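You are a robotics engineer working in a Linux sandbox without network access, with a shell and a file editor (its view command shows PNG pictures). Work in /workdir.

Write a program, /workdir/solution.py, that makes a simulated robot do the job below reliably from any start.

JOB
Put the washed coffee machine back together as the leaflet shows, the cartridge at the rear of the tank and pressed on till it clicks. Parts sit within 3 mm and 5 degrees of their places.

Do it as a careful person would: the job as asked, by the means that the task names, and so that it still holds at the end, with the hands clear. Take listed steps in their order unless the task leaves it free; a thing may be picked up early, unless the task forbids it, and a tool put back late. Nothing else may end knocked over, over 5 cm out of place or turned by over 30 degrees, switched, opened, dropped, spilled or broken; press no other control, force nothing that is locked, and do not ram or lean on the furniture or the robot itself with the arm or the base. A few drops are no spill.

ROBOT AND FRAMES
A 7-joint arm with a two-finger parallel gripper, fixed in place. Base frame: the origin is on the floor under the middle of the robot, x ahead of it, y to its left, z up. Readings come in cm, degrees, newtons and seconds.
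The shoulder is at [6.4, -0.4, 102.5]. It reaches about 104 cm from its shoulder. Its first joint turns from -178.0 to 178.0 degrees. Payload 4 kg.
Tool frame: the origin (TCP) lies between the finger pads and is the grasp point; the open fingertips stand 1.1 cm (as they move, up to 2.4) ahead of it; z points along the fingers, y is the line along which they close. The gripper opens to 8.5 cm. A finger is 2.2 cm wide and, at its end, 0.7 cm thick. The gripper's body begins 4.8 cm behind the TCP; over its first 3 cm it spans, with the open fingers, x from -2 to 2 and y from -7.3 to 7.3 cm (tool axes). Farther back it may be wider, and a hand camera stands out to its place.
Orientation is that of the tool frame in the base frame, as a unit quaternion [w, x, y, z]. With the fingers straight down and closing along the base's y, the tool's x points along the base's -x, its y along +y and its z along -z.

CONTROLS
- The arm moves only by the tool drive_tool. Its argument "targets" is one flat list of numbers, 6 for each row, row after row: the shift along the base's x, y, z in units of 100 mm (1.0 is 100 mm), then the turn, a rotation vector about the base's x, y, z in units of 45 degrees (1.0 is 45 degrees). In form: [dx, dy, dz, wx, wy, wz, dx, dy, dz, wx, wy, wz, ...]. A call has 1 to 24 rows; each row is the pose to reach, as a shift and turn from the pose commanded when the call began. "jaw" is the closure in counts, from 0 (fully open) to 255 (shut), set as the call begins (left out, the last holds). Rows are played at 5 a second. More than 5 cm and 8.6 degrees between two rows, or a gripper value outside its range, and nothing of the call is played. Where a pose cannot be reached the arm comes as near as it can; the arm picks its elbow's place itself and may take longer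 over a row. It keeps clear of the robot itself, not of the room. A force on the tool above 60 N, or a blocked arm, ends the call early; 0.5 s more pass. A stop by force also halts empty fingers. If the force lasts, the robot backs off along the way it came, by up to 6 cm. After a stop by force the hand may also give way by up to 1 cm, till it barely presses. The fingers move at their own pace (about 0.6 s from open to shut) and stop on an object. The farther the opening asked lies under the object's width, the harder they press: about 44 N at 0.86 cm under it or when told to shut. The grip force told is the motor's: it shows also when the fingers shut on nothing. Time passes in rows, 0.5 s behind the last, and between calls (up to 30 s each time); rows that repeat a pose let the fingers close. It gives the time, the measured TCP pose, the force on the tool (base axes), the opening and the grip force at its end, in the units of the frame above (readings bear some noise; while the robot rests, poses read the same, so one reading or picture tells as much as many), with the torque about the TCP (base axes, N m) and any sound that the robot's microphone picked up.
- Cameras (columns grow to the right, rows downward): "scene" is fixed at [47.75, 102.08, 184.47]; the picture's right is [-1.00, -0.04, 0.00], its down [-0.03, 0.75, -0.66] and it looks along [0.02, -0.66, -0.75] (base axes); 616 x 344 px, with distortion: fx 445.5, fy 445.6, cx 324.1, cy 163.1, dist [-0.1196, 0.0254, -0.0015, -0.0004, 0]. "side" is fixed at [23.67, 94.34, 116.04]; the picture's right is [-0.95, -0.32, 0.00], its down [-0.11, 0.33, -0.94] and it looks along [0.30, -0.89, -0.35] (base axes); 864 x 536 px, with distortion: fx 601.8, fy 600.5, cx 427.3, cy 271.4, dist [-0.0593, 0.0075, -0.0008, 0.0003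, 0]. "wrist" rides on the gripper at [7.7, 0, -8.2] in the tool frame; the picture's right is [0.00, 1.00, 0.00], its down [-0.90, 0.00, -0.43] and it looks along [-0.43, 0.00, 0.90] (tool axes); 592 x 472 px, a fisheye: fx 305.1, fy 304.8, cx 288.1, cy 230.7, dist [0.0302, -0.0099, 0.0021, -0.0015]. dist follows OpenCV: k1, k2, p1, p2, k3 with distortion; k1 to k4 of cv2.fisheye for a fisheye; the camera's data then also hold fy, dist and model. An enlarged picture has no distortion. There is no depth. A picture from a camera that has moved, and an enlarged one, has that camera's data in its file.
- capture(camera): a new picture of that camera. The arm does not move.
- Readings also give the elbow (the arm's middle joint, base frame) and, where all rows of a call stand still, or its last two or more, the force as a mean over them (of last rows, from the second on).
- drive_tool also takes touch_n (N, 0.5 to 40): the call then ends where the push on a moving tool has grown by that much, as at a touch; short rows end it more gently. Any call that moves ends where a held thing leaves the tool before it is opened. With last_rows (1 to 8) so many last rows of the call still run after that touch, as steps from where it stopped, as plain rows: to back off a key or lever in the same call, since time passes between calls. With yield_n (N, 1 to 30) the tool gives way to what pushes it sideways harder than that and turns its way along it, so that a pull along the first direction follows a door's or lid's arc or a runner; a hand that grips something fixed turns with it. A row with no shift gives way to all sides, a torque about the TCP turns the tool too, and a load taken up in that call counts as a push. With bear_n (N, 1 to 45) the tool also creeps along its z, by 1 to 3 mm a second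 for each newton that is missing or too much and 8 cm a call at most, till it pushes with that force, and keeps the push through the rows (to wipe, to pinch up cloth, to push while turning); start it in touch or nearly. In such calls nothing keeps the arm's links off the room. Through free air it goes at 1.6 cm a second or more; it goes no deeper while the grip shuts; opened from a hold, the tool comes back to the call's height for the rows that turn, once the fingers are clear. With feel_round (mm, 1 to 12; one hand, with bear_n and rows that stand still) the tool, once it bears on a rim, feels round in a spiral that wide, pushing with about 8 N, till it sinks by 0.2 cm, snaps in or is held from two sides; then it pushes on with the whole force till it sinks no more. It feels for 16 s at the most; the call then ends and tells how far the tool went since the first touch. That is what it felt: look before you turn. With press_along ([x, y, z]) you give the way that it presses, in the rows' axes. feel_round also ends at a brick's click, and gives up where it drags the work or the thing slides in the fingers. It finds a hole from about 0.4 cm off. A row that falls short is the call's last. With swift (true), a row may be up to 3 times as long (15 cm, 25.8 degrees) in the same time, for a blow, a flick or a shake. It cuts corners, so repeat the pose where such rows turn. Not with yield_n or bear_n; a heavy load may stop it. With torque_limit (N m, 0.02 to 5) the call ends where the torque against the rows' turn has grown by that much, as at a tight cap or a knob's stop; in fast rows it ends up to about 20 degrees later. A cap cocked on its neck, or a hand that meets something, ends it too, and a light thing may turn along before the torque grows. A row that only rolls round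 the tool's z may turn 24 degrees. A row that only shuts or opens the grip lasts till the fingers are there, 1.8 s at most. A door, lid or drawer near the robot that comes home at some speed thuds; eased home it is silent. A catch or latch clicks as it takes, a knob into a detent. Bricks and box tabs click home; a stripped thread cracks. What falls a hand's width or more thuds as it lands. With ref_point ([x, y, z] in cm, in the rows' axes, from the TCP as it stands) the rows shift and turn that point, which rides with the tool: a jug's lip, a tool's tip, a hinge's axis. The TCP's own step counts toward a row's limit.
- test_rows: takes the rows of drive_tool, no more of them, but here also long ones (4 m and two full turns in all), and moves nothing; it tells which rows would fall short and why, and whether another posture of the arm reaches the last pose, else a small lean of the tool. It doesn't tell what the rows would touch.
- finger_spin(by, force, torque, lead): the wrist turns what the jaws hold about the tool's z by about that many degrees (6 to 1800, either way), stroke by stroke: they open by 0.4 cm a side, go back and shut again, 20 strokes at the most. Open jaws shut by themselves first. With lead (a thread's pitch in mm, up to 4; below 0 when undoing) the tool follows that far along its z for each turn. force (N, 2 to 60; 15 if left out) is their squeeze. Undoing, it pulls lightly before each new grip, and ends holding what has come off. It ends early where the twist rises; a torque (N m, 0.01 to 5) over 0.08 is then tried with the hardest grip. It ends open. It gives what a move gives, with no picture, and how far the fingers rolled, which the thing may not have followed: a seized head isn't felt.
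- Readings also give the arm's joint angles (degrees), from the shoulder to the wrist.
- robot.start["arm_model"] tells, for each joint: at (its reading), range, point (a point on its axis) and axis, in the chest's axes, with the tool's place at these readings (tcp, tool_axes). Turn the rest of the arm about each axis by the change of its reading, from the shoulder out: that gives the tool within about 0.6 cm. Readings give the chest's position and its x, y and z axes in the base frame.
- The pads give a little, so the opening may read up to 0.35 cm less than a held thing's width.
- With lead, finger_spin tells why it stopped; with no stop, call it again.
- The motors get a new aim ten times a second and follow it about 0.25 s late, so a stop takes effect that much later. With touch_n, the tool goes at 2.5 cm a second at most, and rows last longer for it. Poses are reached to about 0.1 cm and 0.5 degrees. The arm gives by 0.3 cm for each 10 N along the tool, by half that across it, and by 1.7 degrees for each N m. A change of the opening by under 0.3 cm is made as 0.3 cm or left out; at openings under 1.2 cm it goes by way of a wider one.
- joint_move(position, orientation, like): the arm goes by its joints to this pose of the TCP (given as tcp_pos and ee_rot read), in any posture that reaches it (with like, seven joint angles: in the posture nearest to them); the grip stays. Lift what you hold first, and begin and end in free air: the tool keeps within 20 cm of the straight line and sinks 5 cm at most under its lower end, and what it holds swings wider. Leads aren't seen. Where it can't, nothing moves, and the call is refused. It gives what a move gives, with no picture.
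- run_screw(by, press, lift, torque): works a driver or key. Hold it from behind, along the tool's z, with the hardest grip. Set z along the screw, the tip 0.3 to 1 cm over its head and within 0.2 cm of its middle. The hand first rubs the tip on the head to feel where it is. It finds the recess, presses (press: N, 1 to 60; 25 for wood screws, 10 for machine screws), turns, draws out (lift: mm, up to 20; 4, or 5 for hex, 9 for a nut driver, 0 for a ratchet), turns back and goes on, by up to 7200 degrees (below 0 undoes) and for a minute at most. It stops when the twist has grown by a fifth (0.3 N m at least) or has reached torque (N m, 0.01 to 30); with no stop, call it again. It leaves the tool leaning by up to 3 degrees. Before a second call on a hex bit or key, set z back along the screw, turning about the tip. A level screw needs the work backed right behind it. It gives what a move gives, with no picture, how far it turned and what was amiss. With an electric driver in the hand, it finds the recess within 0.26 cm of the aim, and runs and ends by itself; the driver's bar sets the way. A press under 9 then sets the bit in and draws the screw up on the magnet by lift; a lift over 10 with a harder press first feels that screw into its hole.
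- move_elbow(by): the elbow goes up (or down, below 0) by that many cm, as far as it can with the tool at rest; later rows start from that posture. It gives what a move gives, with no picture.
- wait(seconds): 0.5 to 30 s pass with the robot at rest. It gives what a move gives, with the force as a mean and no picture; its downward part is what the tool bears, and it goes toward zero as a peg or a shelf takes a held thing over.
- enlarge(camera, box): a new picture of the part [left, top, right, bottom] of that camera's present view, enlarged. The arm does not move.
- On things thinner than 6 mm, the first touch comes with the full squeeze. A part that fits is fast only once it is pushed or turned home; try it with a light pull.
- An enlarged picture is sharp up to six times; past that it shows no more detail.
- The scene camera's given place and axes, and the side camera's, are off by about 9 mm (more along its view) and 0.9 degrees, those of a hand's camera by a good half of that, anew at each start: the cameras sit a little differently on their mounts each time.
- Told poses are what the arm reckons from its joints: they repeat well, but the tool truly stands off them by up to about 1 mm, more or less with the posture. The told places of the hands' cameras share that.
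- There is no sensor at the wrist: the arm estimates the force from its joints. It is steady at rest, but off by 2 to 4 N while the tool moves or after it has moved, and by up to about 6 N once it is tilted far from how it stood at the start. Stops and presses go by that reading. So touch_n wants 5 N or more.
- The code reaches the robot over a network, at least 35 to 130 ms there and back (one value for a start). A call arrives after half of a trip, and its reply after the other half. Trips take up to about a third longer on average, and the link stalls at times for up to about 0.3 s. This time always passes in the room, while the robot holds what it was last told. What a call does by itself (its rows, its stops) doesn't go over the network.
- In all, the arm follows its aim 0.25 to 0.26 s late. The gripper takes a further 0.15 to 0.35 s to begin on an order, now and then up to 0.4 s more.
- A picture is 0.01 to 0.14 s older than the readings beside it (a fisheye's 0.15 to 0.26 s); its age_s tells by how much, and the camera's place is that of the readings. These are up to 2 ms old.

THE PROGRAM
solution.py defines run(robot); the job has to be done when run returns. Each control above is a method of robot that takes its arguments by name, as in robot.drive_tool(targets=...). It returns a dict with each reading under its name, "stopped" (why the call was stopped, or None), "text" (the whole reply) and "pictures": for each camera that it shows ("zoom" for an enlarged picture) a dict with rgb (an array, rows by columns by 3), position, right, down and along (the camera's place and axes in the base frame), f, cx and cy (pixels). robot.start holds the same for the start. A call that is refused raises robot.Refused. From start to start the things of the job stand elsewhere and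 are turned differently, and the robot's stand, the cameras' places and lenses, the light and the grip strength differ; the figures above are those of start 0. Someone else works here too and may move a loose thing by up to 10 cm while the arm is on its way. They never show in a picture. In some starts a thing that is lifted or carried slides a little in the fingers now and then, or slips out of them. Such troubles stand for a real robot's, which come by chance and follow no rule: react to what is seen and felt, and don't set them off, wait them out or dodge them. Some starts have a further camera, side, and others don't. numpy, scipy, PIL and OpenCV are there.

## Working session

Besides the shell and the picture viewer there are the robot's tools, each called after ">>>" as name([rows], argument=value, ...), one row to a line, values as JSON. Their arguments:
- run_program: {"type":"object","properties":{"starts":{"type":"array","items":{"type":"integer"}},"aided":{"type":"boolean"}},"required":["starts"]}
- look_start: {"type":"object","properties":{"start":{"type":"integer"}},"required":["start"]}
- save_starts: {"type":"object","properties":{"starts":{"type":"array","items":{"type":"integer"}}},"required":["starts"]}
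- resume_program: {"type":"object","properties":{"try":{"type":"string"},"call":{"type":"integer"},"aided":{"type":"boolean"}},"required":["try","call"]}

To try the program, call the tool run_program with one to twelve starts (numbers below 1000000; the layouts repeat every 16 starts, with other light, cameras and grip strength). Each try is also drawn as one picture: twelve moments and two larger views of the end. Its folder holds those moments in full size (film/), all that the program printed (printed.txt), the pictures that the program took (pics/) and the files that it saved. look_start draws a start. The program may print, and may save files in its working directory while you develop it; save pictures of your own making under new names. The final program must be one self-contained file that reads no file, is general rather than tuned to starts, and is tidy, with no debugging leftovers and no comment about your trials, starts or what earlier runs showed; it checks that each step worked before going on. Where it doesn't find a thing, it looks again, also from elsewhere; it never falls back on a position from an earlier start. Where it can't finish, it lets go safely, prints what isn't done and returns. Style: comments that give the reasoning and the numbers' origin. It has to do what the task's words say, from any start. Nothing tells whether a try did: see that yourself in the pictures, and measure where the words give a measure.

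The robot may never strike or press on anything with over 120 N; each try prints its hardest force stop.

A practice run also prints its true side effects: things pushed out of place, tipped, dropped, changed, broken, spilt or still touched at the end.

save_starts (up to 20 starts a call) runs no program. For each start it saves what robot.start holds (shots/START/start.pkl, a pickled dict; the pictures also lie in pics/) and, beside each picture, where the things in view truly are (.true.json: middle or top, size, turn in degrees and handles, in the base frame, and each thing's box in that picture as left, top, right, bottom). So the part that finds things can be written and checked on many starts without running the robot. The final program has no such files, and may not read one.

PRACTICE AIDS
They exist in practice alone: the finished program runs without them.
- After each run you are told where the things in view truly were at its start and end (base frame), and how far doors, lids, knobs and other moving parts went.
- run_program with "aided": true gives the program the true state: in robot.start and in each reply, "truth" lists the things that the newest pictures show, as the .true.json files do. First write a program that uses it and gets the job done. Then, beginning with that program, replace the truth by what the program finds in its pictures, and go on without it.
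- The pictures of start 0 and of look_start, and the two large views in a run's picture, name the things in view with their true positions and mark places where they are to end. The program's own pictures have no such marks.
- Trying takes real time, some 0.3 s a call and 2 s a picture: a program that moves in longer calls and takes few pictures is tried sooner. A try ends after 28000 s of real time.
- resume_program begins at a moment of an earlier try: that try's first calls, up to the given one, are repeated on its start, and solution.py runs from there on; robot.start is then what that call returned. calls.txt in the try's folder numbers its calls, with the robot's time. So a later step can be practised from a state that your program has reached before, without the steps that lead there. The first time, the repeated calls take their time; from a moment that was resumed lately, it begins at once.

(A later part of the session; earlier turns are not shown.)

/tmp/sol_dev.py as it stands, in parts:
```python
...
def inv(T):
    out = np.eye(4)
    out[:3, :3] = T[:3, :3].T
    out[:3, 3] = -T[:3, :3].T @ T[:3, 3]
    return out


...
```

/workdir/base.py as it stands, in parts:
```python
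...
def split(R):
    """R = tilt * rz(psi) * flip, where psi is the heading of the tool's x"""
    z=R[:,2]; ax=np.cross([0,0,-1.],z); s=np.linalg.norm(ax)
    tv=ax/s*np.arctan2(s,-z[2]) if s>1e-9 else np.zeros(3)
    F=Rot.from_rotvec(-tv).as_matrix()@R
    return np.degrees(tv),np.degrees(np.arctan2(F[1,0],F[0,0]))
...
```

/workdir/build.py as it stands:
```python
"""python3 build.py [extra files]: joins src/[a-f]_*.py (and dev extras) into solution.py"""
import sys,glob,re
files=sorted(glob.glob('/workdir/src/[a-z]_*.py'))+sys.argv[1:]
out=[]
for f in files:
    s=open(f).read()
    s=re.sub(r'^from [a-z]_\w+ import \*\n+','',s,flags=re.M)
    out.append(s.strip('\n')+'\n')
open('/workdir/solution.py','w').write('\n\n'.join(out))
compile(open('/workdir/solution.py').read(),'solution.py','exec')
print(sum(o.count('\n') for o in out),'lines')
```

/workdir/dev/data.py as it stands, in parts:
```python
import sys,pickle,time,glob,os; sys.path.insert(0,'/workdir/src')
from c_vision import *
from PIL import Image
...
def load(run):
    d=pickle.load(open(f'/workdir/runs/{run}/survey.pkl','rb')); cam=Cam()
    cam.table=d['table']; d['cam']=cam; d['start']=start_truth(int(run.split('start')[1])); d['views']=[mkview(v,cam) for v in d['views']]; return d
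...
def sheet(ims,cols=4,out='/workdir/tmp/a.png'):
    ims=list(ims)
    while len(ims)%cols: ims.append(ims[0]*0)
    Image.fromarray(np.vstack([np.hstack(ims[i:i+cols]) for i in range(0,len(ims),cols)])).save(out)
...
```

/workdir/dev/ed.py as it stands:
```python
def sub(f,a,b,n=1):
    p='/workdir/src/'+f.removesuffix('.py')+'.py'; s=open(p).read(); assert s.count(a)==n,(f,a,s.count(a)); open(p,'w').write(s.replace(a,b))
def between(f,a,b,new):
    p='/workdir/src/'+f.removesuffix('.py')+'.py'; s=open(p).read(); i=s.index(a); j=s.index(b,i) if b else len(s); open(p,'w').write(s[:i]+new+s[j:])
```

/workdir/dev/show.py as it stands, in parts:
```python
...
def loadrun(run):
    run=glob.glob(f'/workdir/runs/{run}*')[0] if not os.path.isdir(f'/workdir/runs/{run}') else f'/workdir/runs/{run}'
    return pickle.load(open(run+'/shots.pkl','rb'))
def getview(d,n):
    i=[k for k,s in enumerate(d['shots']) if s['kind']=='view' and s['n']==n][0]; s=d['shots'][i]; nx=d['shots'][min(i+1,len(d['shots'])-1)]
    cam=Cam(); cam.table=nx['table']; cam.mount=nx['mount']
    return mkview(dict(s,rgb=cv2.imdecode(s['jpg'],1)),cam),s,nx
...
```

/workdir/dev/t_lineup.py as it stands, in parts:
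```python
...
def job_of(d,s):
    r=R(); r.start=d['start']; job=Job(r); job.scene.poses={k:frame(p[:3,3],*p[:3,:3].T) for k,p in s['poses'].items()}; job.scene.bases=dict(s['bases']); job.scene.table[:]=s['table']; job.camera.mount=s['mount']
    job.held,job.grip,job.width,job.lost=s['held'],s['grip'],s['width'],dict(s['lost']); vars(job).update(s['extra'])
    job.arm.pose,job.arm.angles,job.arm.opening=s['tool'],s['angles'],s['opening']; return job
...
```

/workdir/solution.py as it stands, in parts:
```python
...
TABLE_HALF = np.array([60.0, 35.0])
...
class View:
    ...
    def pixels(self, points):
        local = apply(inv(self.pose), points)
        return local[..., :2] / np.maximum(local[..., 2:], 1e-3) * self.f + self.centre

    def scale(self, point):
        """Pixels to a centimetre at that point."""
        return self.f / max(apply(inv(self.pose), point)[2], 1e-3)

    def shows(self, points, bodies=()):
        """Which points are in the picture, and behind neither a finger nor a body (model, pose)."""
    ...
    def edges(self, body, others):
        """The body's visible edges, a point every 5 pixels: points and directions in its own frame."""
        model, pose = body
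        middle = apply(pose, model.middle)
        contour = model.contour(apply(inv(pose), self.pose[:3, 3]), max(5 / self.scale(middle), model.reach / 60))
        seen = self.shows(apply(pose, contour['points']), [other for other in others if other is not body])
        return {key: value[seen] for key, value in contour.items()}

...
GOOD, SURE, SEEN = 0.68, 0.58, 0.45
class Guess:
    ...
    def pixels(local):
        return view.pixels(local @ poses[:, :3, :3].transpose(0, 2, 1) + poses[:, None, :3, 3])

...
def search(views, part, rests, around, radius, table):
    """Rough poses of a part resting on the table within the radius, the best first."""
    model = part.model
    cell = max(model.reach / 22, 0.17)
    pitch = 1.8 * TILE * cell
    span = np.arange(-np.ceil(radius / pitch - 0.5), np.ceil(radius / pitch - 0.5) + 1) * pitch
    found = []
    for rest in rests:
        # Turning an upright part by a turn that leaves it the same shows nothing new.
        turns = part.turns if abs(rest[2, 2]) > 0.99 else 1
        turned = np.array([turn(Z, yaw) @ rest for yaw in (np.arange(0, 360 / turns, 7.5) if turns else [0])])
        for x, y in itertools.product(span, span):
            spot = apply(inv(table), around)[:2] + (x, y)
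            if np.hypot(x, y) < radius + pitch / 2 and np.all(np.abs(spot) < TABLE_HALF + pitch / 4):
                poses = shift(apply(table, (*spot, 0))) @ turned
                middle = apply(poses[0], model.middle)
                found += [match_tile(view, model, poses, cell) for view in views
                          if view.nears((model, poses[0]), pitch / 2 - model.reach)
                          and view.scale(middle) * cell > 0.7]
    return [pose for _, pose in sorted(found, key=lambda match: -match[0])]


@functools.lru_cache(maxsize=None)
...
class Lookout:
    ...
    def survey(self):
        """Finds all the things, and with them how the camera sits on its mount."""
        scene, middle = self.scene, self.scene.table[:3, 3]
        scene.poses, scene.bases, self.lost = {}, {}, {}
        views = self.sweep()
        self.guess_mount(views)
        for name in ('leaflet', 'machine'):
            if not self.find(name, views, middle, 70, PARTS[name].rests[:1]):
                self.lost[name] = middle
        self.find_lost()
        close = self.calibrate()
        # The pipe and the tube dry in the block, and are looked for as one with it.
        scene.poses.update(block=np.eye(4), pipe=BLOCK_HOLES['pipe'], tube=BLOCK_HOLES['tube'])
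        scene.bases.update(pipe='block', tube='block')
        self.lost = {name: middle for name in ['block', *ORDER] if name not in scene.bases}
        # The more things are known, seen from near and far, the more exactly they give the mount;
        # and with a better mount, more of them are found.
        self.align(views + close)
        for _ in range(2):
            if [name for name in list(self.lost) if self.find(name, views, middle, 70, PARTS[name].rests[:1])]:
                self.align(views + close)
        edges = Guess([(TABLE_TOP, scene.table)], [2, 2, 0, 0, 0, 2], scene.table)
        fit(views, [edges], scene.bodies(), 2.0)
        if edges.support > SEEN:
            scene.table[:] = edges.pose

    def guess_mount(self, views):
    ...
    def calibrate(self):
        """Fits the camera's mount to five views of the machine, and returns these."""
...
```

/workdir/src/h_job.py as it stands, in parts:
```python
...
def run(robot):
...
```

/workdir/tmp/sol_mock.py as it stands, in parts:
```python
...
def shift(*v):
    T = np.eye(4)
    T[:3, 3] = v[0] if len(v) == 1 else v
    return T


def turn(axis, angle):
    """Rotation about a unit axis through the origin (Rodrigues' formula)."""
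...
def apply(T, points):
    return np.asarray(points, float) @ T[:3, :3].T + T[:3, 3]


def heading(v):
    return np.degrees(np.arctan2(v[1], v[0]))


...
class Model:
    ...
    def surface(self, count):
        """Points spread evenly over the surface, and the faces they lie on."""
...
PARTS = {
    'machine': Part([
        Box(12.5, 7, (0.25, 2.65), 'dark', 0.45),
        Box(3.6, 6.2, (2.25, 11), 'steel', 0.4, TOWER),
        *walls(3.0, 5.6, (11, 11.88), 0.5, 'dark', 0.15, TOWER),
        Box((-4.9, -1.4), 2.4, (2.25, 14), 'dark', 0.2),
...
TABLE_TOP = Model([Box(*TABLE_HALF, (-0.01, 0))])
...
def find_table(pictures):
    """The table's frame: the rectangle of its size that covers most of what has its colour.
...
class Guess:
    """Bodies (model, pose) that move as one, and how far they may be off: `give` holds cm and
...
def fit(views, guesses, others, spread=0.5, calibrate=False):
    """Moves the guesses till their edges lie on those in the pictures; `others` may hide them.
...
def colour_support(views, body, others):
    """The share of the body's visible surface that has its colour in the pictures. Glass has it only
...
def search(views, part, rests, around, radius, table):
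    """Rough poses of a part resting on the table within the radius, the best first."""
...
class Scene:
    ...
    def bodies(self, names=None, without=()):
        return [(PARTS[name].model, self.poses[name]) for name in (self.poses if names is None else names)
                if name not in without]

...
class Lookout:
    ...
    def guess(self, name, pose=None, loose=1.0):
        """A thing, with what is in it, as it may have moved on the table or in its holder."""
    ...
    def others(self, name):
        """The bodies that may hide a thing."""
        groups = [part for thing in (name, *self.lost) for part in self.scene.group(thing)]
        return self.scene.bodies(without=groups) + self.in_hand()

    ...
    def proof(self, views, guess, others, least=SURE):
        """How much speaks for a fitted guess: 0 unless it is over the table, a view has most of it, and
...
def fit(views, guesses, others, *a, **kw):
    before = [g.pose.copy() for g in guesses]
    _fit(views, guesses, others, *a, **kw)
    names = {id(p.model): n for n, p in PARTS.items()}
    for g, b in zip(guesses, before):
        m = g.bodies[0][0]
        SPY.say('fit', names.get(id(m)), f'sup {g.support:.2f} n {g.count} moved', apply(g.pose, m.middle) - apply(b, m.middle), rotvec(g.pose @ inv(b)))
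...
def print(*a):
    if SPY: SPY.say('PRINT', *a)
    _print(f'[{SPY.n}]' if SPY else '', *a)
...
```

>>> run_program(starts=[1168,1170,1171,1174,1175,1183], aided=true)

```text
start 1168: the program ran to its end; ended at 617 s after 341 calls; force stops 0; side effects: none; picture: runs/041_start1168/film.png
truly, at the start (base frame, cm): coffee machine middle [64.1, 0.5, 82.5], turned -98.0 degrees; water tank middle [76.9, 21.0, 79.0], turned -115.0 degrees; riser pipe middle [48.5, 34.5, 80.2], turned -90.0 degrees; tank lid middle [66.4, 38.0, 75.2], turned -22.0 degrees; coffee jug middle [72.1, -21.5, 78.0], turned -87.0 degrees; jug lid middle [70.2, -44.0, 75.1], turned -160.0 degrees; mixing tube middle [48.5, 27.5, 78.6], turned -90.0 degrees; basket bracket middle [44.3, -12.1, 75.4], turned 141.0 degrees; filter basket middle [46.5, -34.7, 77.0], turned 117.0 degrees; mesh filter middle [60.3, -22.6, 76.3], turned 79.0 degrees; basket lid middle [59.0, -33.5, 75.8], turned -90.0 degrees; outlet arm middle [48.2, 7.6, 75.2], turned 88.0 degrees; coffee scoop middle [53.7, 46.4, 74.9], turned -43.0 degrees; filter cartridge middle [57.3, 23.6, 75.3], turned 75.0 degrees; drying block middle [48.5, 27.5, 75.6], turned -90.0 degrees
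truly, at the end (base frame, cm): coffee machine middle [64.1, 0.5, 82.5], turned -98.0 degrees; water tank middle [65.3, 8.9, 90.0], turned -98.0 degrees; riser pipe middle [65.3, 8.9, 91.2], turned -98.0 degrees; tank lid middle [65.3, 8.9, 95.6], turned -99.0 degrees; coffee jug middle [63.0, -6.3, 80.6], turned -98.0 degrees; jug lid middle [63.3, -4.4, 85.0], turned -115.0 degrees; mixing tube middle [63.3, -4.4, 82.8], turned -108.0 degrees; basket bracket middle [44.3, -12.1, 75.4], turned 141.0 degrees; filter basket middle [46.5, -34.7, 77.0], turned 117.0 degrees; mesh filter middle [60.3, -22.6, 76.3], turned 79.0 degrees; basket lid middle [59.0, -33.5, 75.8], turned -90.0 degrees; outlet arm middle [48.2, 7.6, 75.2], turned 88.0 degrees; coffee scoop middle [53.7, 46.4, 74.9], turned -43.0 degrees; filter cartridge middle [68.5, 8.5, 89.8], turned 168.0 degrees
truly, parts that move: microwave start button slides from 0 (shut) to 2 (open) mm: -0 at the start, -0 to -0 on the way, -0 at the end
[0] TWIST {'angle': np.float64(9.995039289767469), 'late': False}
[106] Trying again: the cartridge has slipped out of the fingers.
[239] SITS True jug: d[-0.03  0.12  0.06] yaw 0.2 tilt 0.0/0
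[312] SITS False jug: d[-0.01  0.14  0.06] yaw 0.0 tilt 0.0/0
[312] The jug doesn't sit well and is set right.
[338] SITS True jug: d[-0.04  0.1   0.06] yaw -0.2 tilt 0.0/0
[338] Stopping: dev stop.
[339] Not done: bracket, basket, mesh, basket lid, scoop, outlet arm.
[341] OFF: bracket [ 12.64 -17.85 -13.99] yaw -121 tilt 0; basket [ 32.31 -12.53 -13.27] yaw 0 tilt 0; mesh [ 18.4   -0.55 -13.73] yaw 0 tilt 0; basket lid [ 29.43  -0.32 -18.73] yaw 0 tilt 0; scoop [-41.81 -11.49  -6.4 ] yaw 55 tilt 90; outlet arm [ -3.07 -16.73 -21.9 ] yaw -174 tilt 0
[341] calls 341 time 617.0 cpu 62

start 1170: the program ran to its end; ended at 532 s after 305 calls; force stops 0; side effects: none; picture: runs/041_start1170/film.png
truly, at the start (base frame, cm): coffee machine middle [55.3, 1.0, 82.5], turned -75.0 degrees; water tank middle [75.4, 14.0, 79.0], turned -128.0 degrees; riser pipe middle [46.8, 35.6, 80.2], turned -102.0 degrees; tank lid middle [70.0, 25.4, 75.2], turned -94.0 degrees; coffee jug middle [60.9, -26.1, 78.0], turned -105.0 degrees; jug lid middle [63.7, -40.4, 75.1], turned -98.0 degrees; mixing tube middle [45.4, 28.8, 78.6], turned -102.0 degrees; basket bracket middle [38.0, -12.1, 75.4], turned -90.0 degrees; filter basket middle [35.9, -26.7, 77.0], turned 63.0 degrees; mesh filter middle [48.2, -21.9, 76.3], turned -85.0 degrees; basket lid middle [45.7, -44.0, 75.8], turned 172.0 degrees; outlet arm middle [37.3, 4.9, 75.2], turned 130.0 degrees; coffee scoop middle [33.7, 38.7, 74.9], turned 60.0 degrees; filter cartridge middle [52.8, 51.3, 75.3], turned -121.0 degrees; drying block middle [45.4, 28.8, 75.6], turned -102.0 degrees
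truly, at the end (base frame, cm): coffee machine middle [55.3, 1.0, 82.5], turned -75.0 degrees; water tank middle [53.1, 9.1, 90.0], turned -75.0 degrees; riser pipe middle [53.1, 9.2, 91.2], turned -75.0 degrees; tank lid middle [53.2, 9.2, 95.6], turned -75.0 degrees; coffee jug middle [57.0, -5.6, 80.6], turned -76.0 degrees; jug lid middle [56.5, -3.8, 85.0], turned -107.0 degrees; mixing tube middle [56.5, -3.8, 82.8], turned 100.0 degrees; basket bracket middle [38.0, -12.1, 75.4], turned -90.0 degrees; filter basket middle [35.9, -26.7, 77.0], turned 63.0 degrees; mesh filter middle [48.2, -21.9, 76.3], turned -85.0 degrees; basket lid middle [45.7, -44.0, 75.8], turned 172.0 degrees; outlet arm middle [37.3, 4.9, 75.2], turned 130.0 degrees; coffee scoop middle [33.7, 38.7, 74.9], turned 60.0 degrees; filter cartridge middle [56.2, 10.0, 89.8], turned 4.0 degrees; leaflet middle [82.5, -21.3, 87.3], turned -87.0 degrees
truly, parts that move: microwave start button slides from 0 (shut) to 2 (open) mm: -0 at the start, -0 to -0 on the way, -0 at the end
[0] TWIST {'angle': np.float64(-10.040936744271026), 'late': False}
[217] SITS True jug: d[-0.06  0.09 -0.02] yaw 0.5 tilt 0.0/0
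[288] SITS False jug: d[-0.03  0.1  -0.02] yaw 1.0 tilt 0.0/0
[288] The jug doesn't sit well and is set right.
[302] SITS True jug: d[ 0.01  0.06 -0.02] yaw -0.2 tilt 0.0/0
[302] Stopping: dev stop.
[303] Not done: bracket, basket, mesh, basket lid, scoop, outlet arm.
[305] OFF: bracket [  5.58 -20.1  -13.99] yaw -15 tilt 0; basket [ 16.74 -25.91 -13.27] yaw 0 tilt 0; mesh [ 15.28 -12.79 -13.73] yaw 0 tilt 0; basket lid [ 36.03 -20.92 -18.73] yaw 0 tilt 0; scoop [-39.81  -5.91  -6.4 ] yaw 135 tilt 90; outlet arm [ -6.68 -16.38 -21.9 ] yaw -155 tilt 0
[305] calls 305 time 531.4 cpu 64

start 1171: the program ran to its end; ended at 664 s after 369 calls; force stops 0; side effects: none; picture: runs/041_start1171/film.png
truly, at the start (base frame, cm): coffee machine middle [69.2, 29.6, 82.5], turned -41.0 degrees; water tank middle [58.2, 47.9, 79.0], turned -60.0 degrees; riser pipe middle [29.5, 34.4, 80.2], turned -49.0 degrees; tank lid middle [47.3, 55.0, 75.2], turned -109.0 degrees; coffee jug middle [86.3, 11.6, 78.0], turned -52.0 degrees; jug lid middle [98.2, 5.9, 75.1], turned 136.0 degrees; mixing tube middle [34.2, 29.2, 78.6], turned -49.0 degrees; basket bracket middle [60.1, 4.7, 75.4], turned -45.0 degrees; filter basket middle [71.7, -7.2, 77.0], turned -40.0 degrees; mesh filter middle [67.1, 11.3, 76.3], turned -46.0 degrees; basket lid middle [88.8, -10.7, 75.8], turned -68.0 degrees; outlet arm middle [52.6, 21.8, 75.2], turned -41.0 degrees; coffee scoop middle [47.2, 11.9, 74.9], turned -31.0 degrees; filter cartridge middle [46.2, 39.3, 75.3], turned 59.0 degrees
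truly, at the end (base frame, cm): coffee machine middle [69.2, 29.6, 82.5], turned -41.0 degrees; water tank middle [62.8, 35.1, 90.0], turned -40.0 degrees; riser pipe middle [62.8, 35.1, 91.2], turned -10.0 degrees; tank lid middle [62.8, 35.2, 95.6], turned -40.0 degrees; coffee jug middle [74.5, 25.0, 80.6], turned -41.0 degrees; jug lid middle [73.0, 26.2, 85.0], turned -119.0 degrees; mixing tube middle [73.0, 26.2, 82.8], turned -21.0 degrees; basket bracket middle [60.1, 4.7, 75.4], turned -45.0 degrees; filter basket middle [71.7, -7.2, 77.0], turned -40.0 degrees; mesh filter middle [67.1, 11.3, 76.3], turned -46.0 degrees; basket lid middle [88.8, -10.7, 75.8], turned -68.0 degrees; outlet arm middle [52.6, 21.8, 75.2], turned -41.0 degrees; coffee scoop middle [47.2, 11.9, 74.9], turned -31.0 degrees; filter cartridge middle [64.9, 37.6, 89.8], turned -149.0 degrees; leaflet middle [100.9, 27.0, 87.3], turned -41.0 degrees
truly, parts that move: microwave start button slides from 0 (shut) to 2 (open) mm: -0 at the start, -0 to -0 on the way, -0 at the end
[0] TWIST {'angle': np.float64(-12.550758948677675), 'late': False}
[280] SITS True jug: d[-0.05  0.07  0.02] yaw 0.4 tilt 0.0/0
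[352] SITS False jug: d[-0.11  0.1   0.02] yaw 0.5 tilt 0.0/0
[352] The jug doesn't sit well and is set right.
[366] SITS True jug: d[-0.11  0.11  0.14] yaw 0.3 tilt 0.5/0
[366] Stopping: dev stop.
[367] Not done: bracket, basket, mesh, basket lid, scoop, outlet arm.
[369] OFF: bracket [  6.87 -24.76 -13.99] yaw -4 tilt 0; basket [ 21.03 -26.13 -13.27] yaw 0 tilt 0; mesh [  5.42 -15.19 -13.73] yaw 0 tilt 0; basket lid [ 36.28 -17.56 -18.73] yaw 0 tilt 0; scoop [ -2.79 -22.59  -6.4 ] yaw 10 tilt 90; outlet arm [ -5.66 -16.78 -21.9 ] yaw 0 tilt 0
[369] calls 369 time 664.2 cpu 69

start 1174: the program ran to its end; ended at 618 s after 326 calls; force stops 0; side effects: none; picture: runs/041_start1174/film.png
truly, at the start (base frame, cm): coffee machine middle [67.3, 10.4, 82.5], turned 92.0 degrees; water tank middle [83.9, 12.7, 79.0], turned -13.0 degrees; riser pipe middle [49.9, 41.8, 80.2], turned -96.0 degrees; tank lid middle [86.4, 30.0, 75.2], turned -83.0 degrees; coffee jug middle [75.8, -11.3, 78.0], turned -78.0 degrees; jug lid middle [67.5, -42.5, 75.1], turned -105.0 degrees; mixing tube middle [49.2, 34.8, 78.6], turned -96.0 degrees; basket bracket middle [54.0, -11.6, 75.4], turned -92.0 degrees; filter basket middle [49.6, -31.3, 77.0], turned 144.0 degrees; mesh filter middle [64.2, -9.7, 76.3], turned 85.0 degrees; basket lid middle [67.5, -25.7, 75.8], turned 170.0 degrees; outlet arm middle [51.5, 10.5, 75.2], turned -134.0 degrees; coffee scoop middle [54.0, 20.8, 74.9], turned -62.0 degrees; filter cartridge middle [64.6, 35.7, 75.3], turned 75.0 degrees; drying block middle [49.2, 34.8, 75.6], turned -96.0 degrees
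truly, at the end (base frame, cm): coffee machine middle [67.3, 10.4, 82.5], turned 92.0 degrees; water tank middle [67.5, 1.9, 90.0], turned 92.0 degrees; riser pipe middle [67.5, 1.8, 91.2], turned -178.0 degrees; tank lid middle [67.6, 1.8, 95.6], turned -88.0 degrees; coffee jug middle [67.0, 17.3, 80.6], turned 92.0 degrees; jug lid middle [67.0, 15.4, 85.0], turned 60.0 degrees; mixing tube middle [67.0, 15.4, 82.8], turned 101.0 degrees; basket bracket middle [54.0, -11.6, 75.4], turned -92.0 degrees; filter basket middle [49.6, -31.3, 77.0], turned 144.0 degrees; mesh filter middle [64.2, -9.7, 76.3], turned 85.0 degrees; basket lid middle [67.5, -25.7, 75.8], turned 170.0 degrees; outlet arm middle [51.5, 10.5, 75.2], turned -134.0 degrees; coffee scoop middle [54.0, 20.8, 74.9], turned -62.0 degrees; filter cartridge middle [64.4, 1.8, 89.8], turned -158.0 degrees; drying block middle [49.2, 34.8, 75.6], turned -96.0 degrees
truly, parts that move: microwave start button slides from 0 (shut) to 2 (open) mm: -0 at the start, -0 to -0 on the way, -0 at the end
[0] TWIST {'angle': np.float64(-9.09028422193591), 'late': False}
[215] SITS True jug: d[-0.07 -0.13 -0.  ] yaw -0.2 tilt 0.0/0
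[224] Trying again: the jug lid is not where it was.
[309] SITS False jug: d[-0.04 -0.17 -0.  ] yaw -0.2 tilt 0.0/0
[309] The jug doesn't sit well and is set right.
[323] SITS True jug: d[-0.04 -0.08 -0.  ] yaw -0.4 tilt 0.0/0
[323] Stopping: dev stop.
[324] Not done: bracket, basket, mesh, basket lid, scoop, outlet arm.
[326] OFF: bracket [-24.12  14.06 -13.99] yaw 176 tilt 0; basket [-46.06  19.14 -13.27] yaw 0 tilt 0; mesh [-24.98   3.8  -13.73] yaw 0 tilt 0; basket lid [-41.03   1.06 -18.73] yaw 0 tilt 0; scoop [13.06 18.13 -6.4 ] yaw -154 tilt 90; outlet arm [  2.4   15.79 -21.9 ] yaw 134 tilt 0
[326] calls 326 time 617.7 cpu 65

start 1175: the program ran to its end; ended at 279 s after 110 calls; force stops 0; side effects: none; picture: runs/041_start1175/film.png
truly, at the start (base frame, cm): coffee machine middle [50.3, 38.7, 82.5], turned -34.0 degrees; water tank middle [40.1, 59.4, 79.0], turned -155.0 degrees; riser pipe middle [15.1, 52.1, 80.2], turned -46.0 degrees; tank lid middle [27.6, 74.7, 75.2], turned 67.0 degrees; coffee jug middle [75.7, 29.1, 78.0], turned -43.0 degrees; jug lid middle [87.2, 16.7, 75.1], turned 92.0 degrees; mixing tube middle [20.0, 47.0, 78.6], turned -46.0 degrees; basket bracket middle [47.7, 16.2, 75.4], turned -49.0 degrees; filter basket middle [57.8, 2.3, 77.0], turned 85.0 degrees; mesh filter middle [64.9, 22.6, 76.3], turned 127.0 degrees; basket lid middle [74.7, 7.5, 75.8], turned -110.0 degrees; outlet arm middle [31.0, 27.3, 75.2], turned 137.0 degrees; coffee scoop middle [33.8, 31.9, 74.9], turned -133.0 degrees; filter cartridge middle [21.9, 58.7, 75.3], turned -112.0 degrees; drying block middle [20.0, 47.0, 75.6], turned -46.0 degrees
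truly, at the end (base frame, cm): coffee machine middle [50.3, 38.7, 82.5], turned -34.0 degrees; water tank middle [40.1, 59.4, 79.0], turned -155.0 degrees; riser pipe middle [15.1, 52.1, 80.2], turned -46.0 degrees; tank lid middle [27.6, 74.7, 75.2], turned 67.0 degrees; coffee jug middle [75.7, 29.1, 78.0], turned -43.0 degrees; jug lid middle [87.2, 16.7, 75.1], turned 92.0 degrees; mixing tube middle [20.0, 47.0, 78.6], turned -46.0 degrees; basket bracket middle [47.7, 16.2, 75.4], turned -49.0 degrees; filter basket middle [57.8, 2.3, 77.0], turned 85.0 degrees; mesh filter middle [64.9, 22.6, 76.3], turned 127.0 degrees; basket lid middle [74.7, 7.5, 75.8], turned -110.0 degrees; outlet arm middle [31.0, 27.3, 75.2], turned 137.0 degrees; coffee scoop middle [33.8, 31.9, 74.9], turned -133.0 degrees; filter cartridge middle [21.9, 58.7, 75.3], turned -112.0 degrees
truly, parts that move: microwave start button slides from 0 (shut) to 2 (open) mm: -0 at the start, -0 to -0 on the way, -0 at the end
[0] TWIST {'angle': np.float64(12.499490880757921), 'late': False}
[107] Stopping: the outlet arm is nowhere to be seen.
[108] Not done: tank, cartridge, pipe, tank lid, jug, jug lid, tube, bracket, basket, mesh, basket lid, scoop, outlet arm.
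[110] OFF: tank [-11.53  11.46 -11.  ] yaw -121 tilt 0; cartridge [-26.23  -2.5  -14.4 ] yaw 0 tilt 90; pipe [-28.18  -8.57 -11.  ] yaw 0 tilt 0; tank lid [-30.45  17.15 -20.47] yaw -79 tilt 0; jug [19.59  6.24 -2.63] yaw -9 tilt 0; jug lid [37.89  2.4  -9.9 ] yaw 0 tilt 0; tube [-34.76 -10.06  -4.2 ] yaw 0 tilt 0; bracket [  7.83 -20.11 -13.99] yaw -15 tilt 0; basket [ 21.57 -25.98 -13.27] yaw 0 tilt 0; mesh [ 16.11  -5.18 -13.73] yaw 0 tilt 0; basket lid [ 32.73 -12.22 -18.73] yaw 0 tilt 0; scoop [-7.68 -9.66 -6.4 ] yaw -99 tilt 90; outlet arm [ -7.88 -20.24 -21.9 ] yaw 171 tilt 0
[110] calls 110 time 279.3 cpu 154

start 1183: the program ran to its end; ended at 1266 s after 618 calls; force stops 0; side effects: none; picture: runs/041_start1183/film.png
truly, at the start (base frame, cm): coffee machine middle [79.1, 17.0, 82.5], turned -1.0 degrees; water tank middle [65.7, 32.5, 79.0], turned -149.0 degrees; riser pipe middle [50.7, 38.3, 80.2], turned -95.0 degrees; tank lid middle [71.3, 50.3, 75.2], turned -40.0 degrees; coffee jug middle [70.8, -20.9, 78.0], turned -67.0 degrees; jug lid middle [74.4, -40.6, 75.1], turned -56.0 degrees; mixing tube middle [50.1, 31.3, 78.6], turned -95.0 degrees; basket bracket middle [65.5, -0.7, 75.4], turned 20.0 degrees; filter basket middle [43.8, -12.1, 77.0], turned 35.0 degrees; mesh filter middle [57.5, -15.0, 76.3], turned -103.0 degrees; basket lid middle [52.7, -38.3, 75.8], turned 56.0 degrees; outlet arm middle [53.5, 8.3, 75.2], turned -98.0 degrees; coffee scoop middle [40.4, 20.0, 74.9], turned -49.0 degrees; filter cartridge middle [56.1, 51.5, 75.3], turned 101.0 degrees; drying block middle [50.1, 31.3, 75.6], turned -95.0 degrees
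truly, at the end (base frame, cm): coffee machine middle [79.1, 17.0, 82.5], turned -1.0 degrees; water tank middle [70.7, 17.2, 90.0], turned -1.0 degrees; riser pipe middle [70.7, 17.2, 91.2], turned 179.0 degrees; tank lid middle [70.7, 17.2, 95.6], turned -1.0 degrees; coffee jug middle [86.0, 16.5, 80.6], turned -14.0 degrees; jug lid middle [84.1, 17.0, 85.0], turned 48.0 degrees; mixing tube middle [84.1, 16.9, 82.8], turned -60.0 degrees; basket bracket middle [81.7, 17.0, 89.3], turned -1.0 degrees; filter basket middle [84.1, 16.9, 90.2], turned -14.0 degrees; mesh filter middle [84.1, 16.9, 90.0], turned -15.0 degrees; basket lid middle [84.2, 17.0, 94.5], turned 173.0 degrees; outlet arm middle [77.4, 17.1, 97.0], turned -1.0 degrees; coffee scoop middle [76.8, 11.8, 81.3], turned -2.0 degrees; filter cartridge middle [70.7, 20.4, 89.8], turned -117.0 degrees; leaflet middle [93.2, -16.9, 87.3], turned -84.0 degrees
truly, parts that move: microwave start button slides from 0 (shut) to 2 (open) mm: -0 at the start, -0 to -0 on the way, -0 at the end
[0] TWIST {'angle': np.float64(-13.329034324721087), 'late': True}
[595] SITS False jug: d[-0.12  0.08  0.02] yaw 0.0 tilt 0.0/0
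[595] The jug doesn't sit well and is set right.
[595] Trying again: no grip gets the jug to its place.
[605] SITS False jug: d[-0.13  0.07  0.02] yaw -0.1 tilt 0.0/0
[605] The jug doesn't sit well and is set right.
[605] Trying again: no grip gets the jug to its place.
[615] SITS False jug: d[-0.1   0.09  0.02] yaw -0.0 tilt 0.0/0
[616] Not done: jug.
[618] OFF: jug [ 0.07 -0.38 -0.03] yaw -13 tilt 0
[618] calls 618 time 1266.1 cpu 153
```

```bash
cd /workdir; cp tmp/sol_039.py solution.py
grep -n "fit outlet arm\|< find\|> find outlet" runs/041_start1175/log.txt | awk -F'moved' '{print $1}' | cut -d: -f2- | grep -v '< find True' | awk '/fit outlet/{ if ($(NF-2)>0.4) print; next} {print}' | cut -c1-60 | head -40 | paste - - ; grep -n -A8 "'outlet arm': Part" src/b_parts.py; cd dev; python3 - <<'E'
from show import *
d=loadrun('041_start1175'); ims=[]
for s in d['shots']:
    if s['kind']=='view' and len(ims)<8:
        v,s,nx=getview(d,s['n']); p=np.array([31,27.3,75.2]); uv=v.pixels(p)
        if v.shows(p[None])[0] and s['n']<75:
            r=int(10*v.scale(p)); im=cv2.getRectSubPix(v.rgb,(2*r,2*r),tuple(map(float,uv))); im=cv2.resize(im,(360,360)); cv2.putText(im,str(s['n']),(5,20),0,.6,(255,255,0),2); ims.append(im)
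sheet(ims,4)
E
```

```text
[  35   55.7]  > find outlet arm	[  35   55.7]   fit outlet arm sup 0.47 n 42 
[  35   55.7]   fit outlet arm sup 0.46 n 41 	[  35   55.7]   fit outlet arm sup 0.44 n 98 
[  35   55.7]   fit outlet arm sup 0.44 n 98 	[  35   55.7]   fit outlet arm sup 0.45 n 41 
[  35   55.7]   fit outlet arm sup 0.46 n 42 	[  35   55.7]   fit outlet arm sup 0.48 n 95 
[  35   55.7]   fit outlet arm sup 0.48 n 95 	[  35   55.7]   fit outlet arm sup 0.43 n 98 
[  35   55.7]   fit outlet arm sup 0.41 n 98 	[  35   55.7]   fit outlet arm sup 0.44 n 99 
[  35   55.7]   fit outlet arm sup 0.50 n 100 	[  35   55.7]   fit outlet arm sup 0.48 n 95 
[  35   55.7]  < find False  (1.4s)	[  35   55.7]  > find outlet arm
[  35   55.7]   fit outlet arm sup 0.46 n 42 	[  35   55.7]   fit outlet arm sup 0.47 n 42 
[  35   55.7]   fit outlet arm sup 0.43 n 99 	[  35   55.7]   fit outlet arm sup 0.43 n 99 
[  35   55.7]   fit outlet arm sup 0.45 n 42 	[  35   55.7]   fit outlet arm sup 0.45 n 42 
[  35   55.7]   fit outlet arm sup 0.49 n 99 	[  35   55.7]   fit outlet arm sup 0.47 n 95 
[  35   55.7]   fit outlet arm sup 0.42 n 99 	[  35   55.7]  < find False  (1.3s)
[  38   77.6] < find_in_holder False  (0.0s)	[  38   77.6] > find outlet arm
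[  38   77.6] < find False  (0.4s)	[  45   90.3] < find_in_holder False  (0.0s)
[  45   90.3] > find outlet arm	[  45   90.3]  fit outlet arm sup 0.50 n 76 
[  45   90.3]  fit outlet arm sup 0.50 n 75 	[  45   90.3]  fit outlet arm sup 0.41 n 84 
[  45   90.3]  fit outlet arm sup 0.41 n 86 	[  45   90.3]  fit outlet arm sup 0.47 n 65 
[  45   90.3]  fit outlet arm sup 0.49 n 65 	[  45   90.3]  fit outlet arm sup 0.41 n 69 
[  45   90.3] < find False  (1.7s)	[  54  108.3] > find outlet arm
178:    'outlet arm': Part(
179-        [Box((-1.1, 14.6), 1.1, (1.18, 2.4), 'steel', 0.32), ring(0.65, 1.07, 0, 1.18, 'dark'),
180-         Lathe([(0, 0), (0.52, 0), (0.52, 0.57), (1.06, 0.57), (1.06, 1.18), (0, 1.18)], 'red', shift(NOZZLE))],
181-        downs=(-Z, Z, Y, -Y), seat=(-8.5, 0, 21.9), carrier='pipe', guide='basket lid', depth=1.3, mark='red',
182-        loose=True,
183-        sites=[Site((x, 0, 2.0), Y, 2.2, abs(x - 6.75) / 6) for x in (2.5, 6.75, 11)]
184-        + [Site((6.75, 0, 1.79), Z, 1.22, 1.0), Site((0, 0, 0.4), X, 2.14, 2.0)]
185-        + [Site((x, 0, 1.4), Y, 2.2, 2.0) for x in (2.5, 11)]),
186-}
```

View /workdir/tmp/a.png

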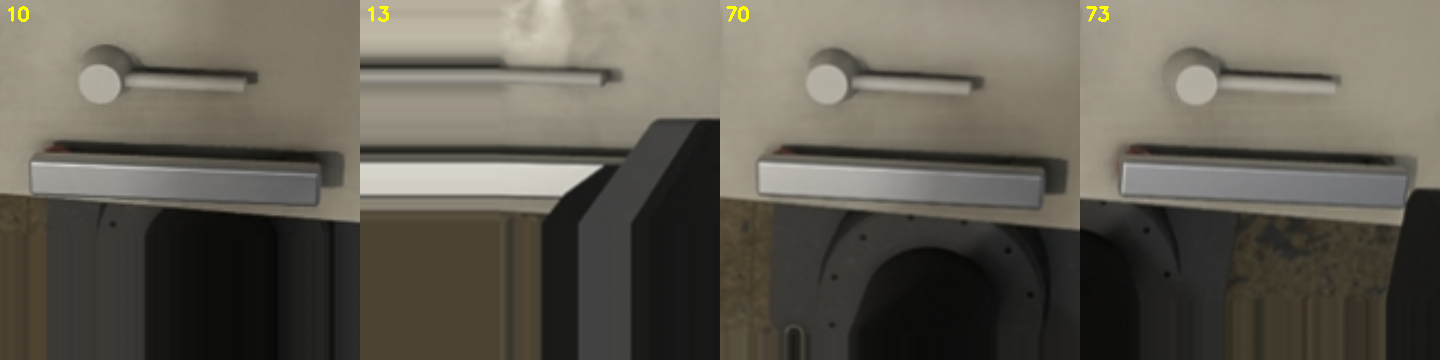

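```bash
cd /workdir/dev; cat > t_oa.py <<'E'
from t_lineup import *
np.set_printoptions(suppress=True,precision=2,linewidth=200)
d=loadrun('041_start1175'); part=PARTS['outlet arm']; model=part.model
for lo,hi in ((0,20),(66,84)):
    vs=[s for s in d['shots'] if s['kind']=='view' and lo<=s['n']<=hi]; s=[s for s in d['shots'] if s['kind']=='view' and s['n']>max(hi,35)][0]
    job=job_of(d,s); views=[getview(d,x['n'])[0] for x in vs]
    for v in views: v.camera=job.camera
    T=job.scene.table; print([x['n'] for x in vs],'table',T[:3,3],heading(T[:3,0]))
    for yaw in (137,-43):
        pose=shift(31,27.3,75.2)@turn(Z,yaw)@shift(-model.middle); pose[2,3]=job.scene.height
        g=job.guess('outlet arm',pose); others=job.others('outlet arm'); fit(views,[g],others,0.9)
        pts=apply(g.pose,model.surface(60)[0]); loc=apply(inv(T),pts)
        print(yaw,'sup %.2f n %d'%(g.support,g.count),'y range',loc[:,1].min().round(1),loc[:,1].max().round(1),'shows',[round(v.shows(pts).mean(),2) for v in views],'colour %.2f'%colour_support(views,g.bodies[0],others),'proof',job.proof(views,g,others))
    r=search(views,part,part.rests[:1],T[:3,3],70,T)
    print([ (i,np.round(np.linalg.norm(apply(p,model.middle)[:2]-[31,27.3]),1)) for i,p in enumerate(r) if np.linalg.norm(apply(p,model.middle)[:2]-[31,27.3])<6], len(r))
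d=loadrun('040_start2039'); T=d['shots'][-1]['table']; print('same layout, other run:',T[:3,3],heading(T[:3,0]))
E
python3 t_oa.py; grep -n "fit None" ../runs/041_start1175/log.txt ../runs/040_start2039/log.txt
```

```text
[4, 7, 10, 13, 16, 19] table [60.11 47.98 73.84] -45.07117792063908
137 sup 0.81 n 136 y range -36.4 -33.7 shows [np.float64(0.0), np.float64(0.33), np.float64(1.0), np.float64(0.13), np.float64(0.0), np.float64(0.25)] colour 0.87 proof 0
-43 sup 0.82 n 139 y range -36.4 -33.8 shows [np.float64(0.0), np.float64(0.4), np.float64(1.0), np.float64(0.1), np.float64(0.0), np.float64(0.23)] colour 0.84 proof 0
[] 168
[67, 70, 73, 76, 79, 82] table [60.11 47.98 73.84] -45.07117792063908
137 sup 0.80 n 296 y range -36.3 -33.7 shows [np.float64(0.53), np.float64(1.0), np.float64(1.0), np.float64(0.12), np.float64(0.63), np.float64(1.0)] colour 0.91 proof 0
-43 sup 0.81 n 295 y range -36.4 -33.8 shows [np.float64(0.4), np.float64(1.0), np.float64(1.0), np.float64(0.17), np.float64(0.68), np.float64(1.0)] colour 0.88 proof 0
[(67, np.float64(4.4)), (68, np.float64(1.2)), (96, np.float64(2.7))] 149
same layout, other run: [57.84 46.06 74.14] -44.962898124660306
../runs/041_start1175/log.txt:215:[  35   55.7]  fit None sup 0.52 n 347 moved [-0.57 -0.47 -0.  ] [-0.    0.   -1.07]
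../runs/040_start2039/log.txt:181:[  35   53.8]  fit None sup 0.86 n 402 moved [-0.06  0.49 -0.  ] [ 0.    0.   -0.96]
```

```bash
cd /workdir/dev; ls t_*.py | tr '\n' ' '; nproc; cat > t_table.py <<'E'
from t_lineup import *
from multiprocessing import Pool
np.set_printoptions(suppress=True,precision=1,linewidth=200)
def one(run):
    try:
        d=pickle.load(open(run+'/shots.pkl','rb'))
        vs=[s for s in d['shots'] if s['kind']=='view'][:6]; s=[s for s in d['shots'] if s['kind']=='view'][11]
        if s['held']: return None
        job=job_of(d,s); views=[getview(d,x['n'])[0] for x in vs]
        for v in views: v.camera=job.camera
        rough=find_table(d['start']['pictures']); rough[2,3]=job.scene.height; out=[]
        for step in ((0,0),(0,-3),(0,3),(-4,0),(4,0),(0,-6),(0,6)):
            p=rough@shift(*step,0); g=Guess([(TABLE_TOP,p)],[2,2,0,0,0,2],p); fit(views,[g],job.scene.bodies(),2.0)
            m=inv(rough)@g.pose; out.append([g.support,*m[:2,3],heading(m[:3,0])])
        return run.split('/')[-1],np.array(out)
    except Exception as e: return None
runs=sorted(r for r in glob.glob('/workdir/runs/0[234]*') if os.path.exists(r+'/shots.pkl'))
R_=[r for r in Pool(4).map(one,runs) if r]; print(len(runs),len(R_)); pickle.dump(R_,open('/workdir/tmp/table.pkl','wb'))
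for n,o in R_:
    b=o[:,0].argmax()
    if np.abs(o[b,1:]-o[0,1:]).max()>0.7 or o[b,0]<0.6: print(n,'first %.2f'%o[0,0],o[0,1:],'best',b,'%.2f'%o[b,0],o[b,1:])
B=np.array([o[o[:,0].argmax()] for n,o in R_]); print('best support pct',np.percentile(B[:,0],[0,5,50]).round(2).tolist(),'rough error sd',B[:,1:].std(0),'max',np.abs(B[:,1:]).max(0))
E
timeout 550 python3 t_table.py
```

```text
t_any.py t_any2.py t_arm.py t_arm2.py t_blid.py t_blk.py t_blk2.py t_blown.py t_cart.py t_click.py t_col.py t_come.py t_count.py t_dbg.py t_dist.py t_drop.py t_edges.py t_ends.py t_faint.py t_falls.py t_far.py t_final.py t_find.py t_fit.py t_fk.py t_grain.py t_held.py t_held2.py t_held3.py t_hist.py t_inland.py t_jugpics.py t_jugtrace.py t_jugyaw.py t_leaf.py t_leaf2.py t_lean.py t_lens.py t_lens2.py t_light.py t_lineup.py t_m.py t_map.py t_margin.py t_mount.py t_mount2.py t_mouth.py t_mouth0.py t_mouth2.py t_neigh.py t_nogrip.py t_o1128.py t_oa.py t_p1115.py t_pads.py t_pads2.py t_pads3.py t_plan.py t_press.py t_route.py t_sc15.py t_scoopmap.py t_scoopview.py t_search.py t_slide.py t_stack.py t_sup.py t_survey.py t_swing.py t_t1146.py t_table.py t_tank.py t_track.py t_true.py t_why.py t_why2.py 2
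141 141
021_start1010 first 0.52 [0.9 1.1 0.3] best 4 0.52 [0.9 1.1 0.3]
022_start1019 first 0.59 [ 3.6 -0.4 -1.1] best 5 0.59 [ 3.6 -0.4 -1.1]
023_start1027 first 0.62 [-1.2 -1.9 -0.9] best 1 0.92 [-1.2 -4.  -1. ]
026_start1055 first 0.83 [-0.4 -0.9  0. ] best 3 0.84 [-1.3 -0.9  0. ]
026_start1061 first 0.88 [-0.7  1.7 -0.1] best 6 0.93 [-2.2  1.7 -0.1]
029_start1131 first 0.63 [-1.9  1.3 -1. ] best 4 0.93 [ 6.7  1.2 -1. ]
041_start1175 first 0.52 [-0.1 -0.7 -1.1] best 5 0.95 [-0.1 -3.5 -1.1]
best support pct [0.52, 0.77, 0.91] rough error sd [1.6 1.1 0.7] max [6.7 4.  2.1]
```

```bash
cd /workdir; cat > tmp/e6.py <<'E'
import sys; sys.path.insert(0,'/workdir/dev')
from ed import *
sub('g_look','''        edges = Guess([(TABLE_TOP, scene.table)], [2, 2, 0, 0, 0, 2], scene.table)
        fit(views, [edges], scene.bodies(), 2.0)
        if edges.support > SEEN:
            scene.table[:] = edges.pose
''','''
    def fit_table(self, views):
        """Fits the table's outline. The fixed camera may have put it 7 cm off, further than one fit reaches."""
        steps = ((0, 0), (-4, 0), (4, 0), (0, -3), (0, 3), (0, -6), (0, 6))
        guesses = [Guess([(TABLE_TOP, pose)], [2, 2, 0, 0, 0, 2], pose)
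                   for pose in (self.scene.table @ shift(x, y, 0) for x, y in steps)]
        for guess in guesses:
            fit(views, [guess], self.scene.bodies(), 2.0)
        best = max(guesses, key=lambda guess: guess.support)
        if best.support > SEEN:
            self.scene.table[:] = best.pose
''')
sub('g_look','''        close = self.calibrate()
''','''        close = self.calibrate()
        self.fit_table(views)
''')
sub('c_vision','''np.all(np.abs(spot) < TABLE_HALF + pitch / 4):''','''np.all(np.abs(spot) < TABLE_HALF + pitch / 2):''')
sub('c_vision','''    return [pose for _, pose in sorted(found, key=lambda match: -match[0])]
''','''    return [pose for _, pose in sorted(found, key=lambda match: -match[0])
            if np.all(np.abs(apply(inv(table) @ pose, model.middle)[:2]) < TABLE_HALF + 2)]
''')
E
python3 tmp/e6.py; python3 build.py; cp solution.py tmp/sol_042.py; cp tmp/sol_039.py solution.py; cat dev/t_survey.py; sed -n 1,12p dev/data.py; cat dev/truthpose.py | head -30
```

```text
2680 lines
from t_lineup import *
import time
for r in sorted(glob.glob('/workdir/runs/01[67]_*')+glob.glob('/workdir/runs/02*')):
    if not os.path.exists(r+'/shots.pkl'): continue
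    if len(sys.argv)>1 and not any(a in r for a in sys.argv[1:]): continue
    d=pickle.load(open(r+'/shots.pkl','rb'))
    L=open(r+'/log.txt').read().split('\n'); e=[l for l in L if '< survey' in l]
    if not e: continue
    n=int(e[0][1:5]); vs=[s for s in d['shots'] if s['kind']=='view' and s['n']<=n]
    if len(vs)!=11: print(r[-10:],'views',len(vs)); continue
    rr=R(); rr.start=d['start']; job=Job(rr)
    views=[mkview(dict(s,rgb=cv2.imdecode(s['jpg'],1)),job.camera) for s in vs]
    job.sweep=lambda *a: views[:6]; job.look_round=lambda *a,**k: views[6:]
    t=time.process_time(); job.survey()
    T={TRUTH_NAMES.get(k):t for k,t in vs[-1]['things'].items()}
    err=[np.linalg.norm((apply(p,PARTS[k].model.middle)-T[k]['centre'])[:2]) for k,p in job.scene.poses.items() if k in T and k in ORDER and k not in job.lost]
    print(r[-10:], job.camera.mount[:3,3].round(2), rotvec(job.camera.mount).round(2), f'h {job.scene.height:.2f}', list(job.lost), f'err med {np.median(err):.2f} max {max(err):.2f} {time.process_time()-t:.0f}s','| was',e[0][28:130],flush=True)
import sys,pickle,time,glob,os; sys.path.insert(0,'/workdir/src')
from c_vision import *
from PIL import Image
np.set_printoptions(suppress=True,precision=2,linewidth=200)
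class Cam: 
    def __init__(s): s.mount=np.eye(4)
def mkview(v,cam):
    t=v['told']; cam.on_tool=inv(v['tool'])@t; w=View(dict(rgb=v['rgb'],position=t[:3,3],right=t[:3,0],down=t[:3,1],along=t[:3,2],f=v['f'],cx=v['centre'][0],cy=v['centre'][1]),cam,v['tool'],v['opening']); w.kind=v.get('kind'); return w
exec(open('/workdir/dev/truthpose.py').read())
import json
def start_truth(s):
    th={}
TRUTH_NAMES = {'coffee machine': 'machine', 'water tank': 'tank', 'riser pipe': 'pipe', 'tank lid': 'tank lid', 'coffee jug': 'jug', 'jug lid': 'jug lid',
  'mixing tube': 'tube', 'basket bracket': 'bracket', 'filter basket': 'basket', 'mesh filter': 'mesh', 'basket lid': 'basket lid', 'outlet arm': 'outlet arm',
  'coffee scoop': 'scoop', 'filter cartridge': 'cartridge', 'drying block': 'block', 'leaflet': 'leaflet'}
def truth_poses(things):
    out = {}
    for t in things:
        n = TRUTH_NAMES.get(t['name'])
        if n is None: continue
        R = turn(Z, t['yaw'])
        if n == 'cartridge': R = R @ turn(Y, t['tilt'])
        if n == 'scoop': R = R @ turn(X, t['tilt'])
        out[n] = shift(t['centre']) @ R @ shift(-PARTS[n].model.middle)
    if 'block' not in out and 'tube' in out: out['block'] = out['tube'] @ shift(0, 0, -.4)
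    return out
```

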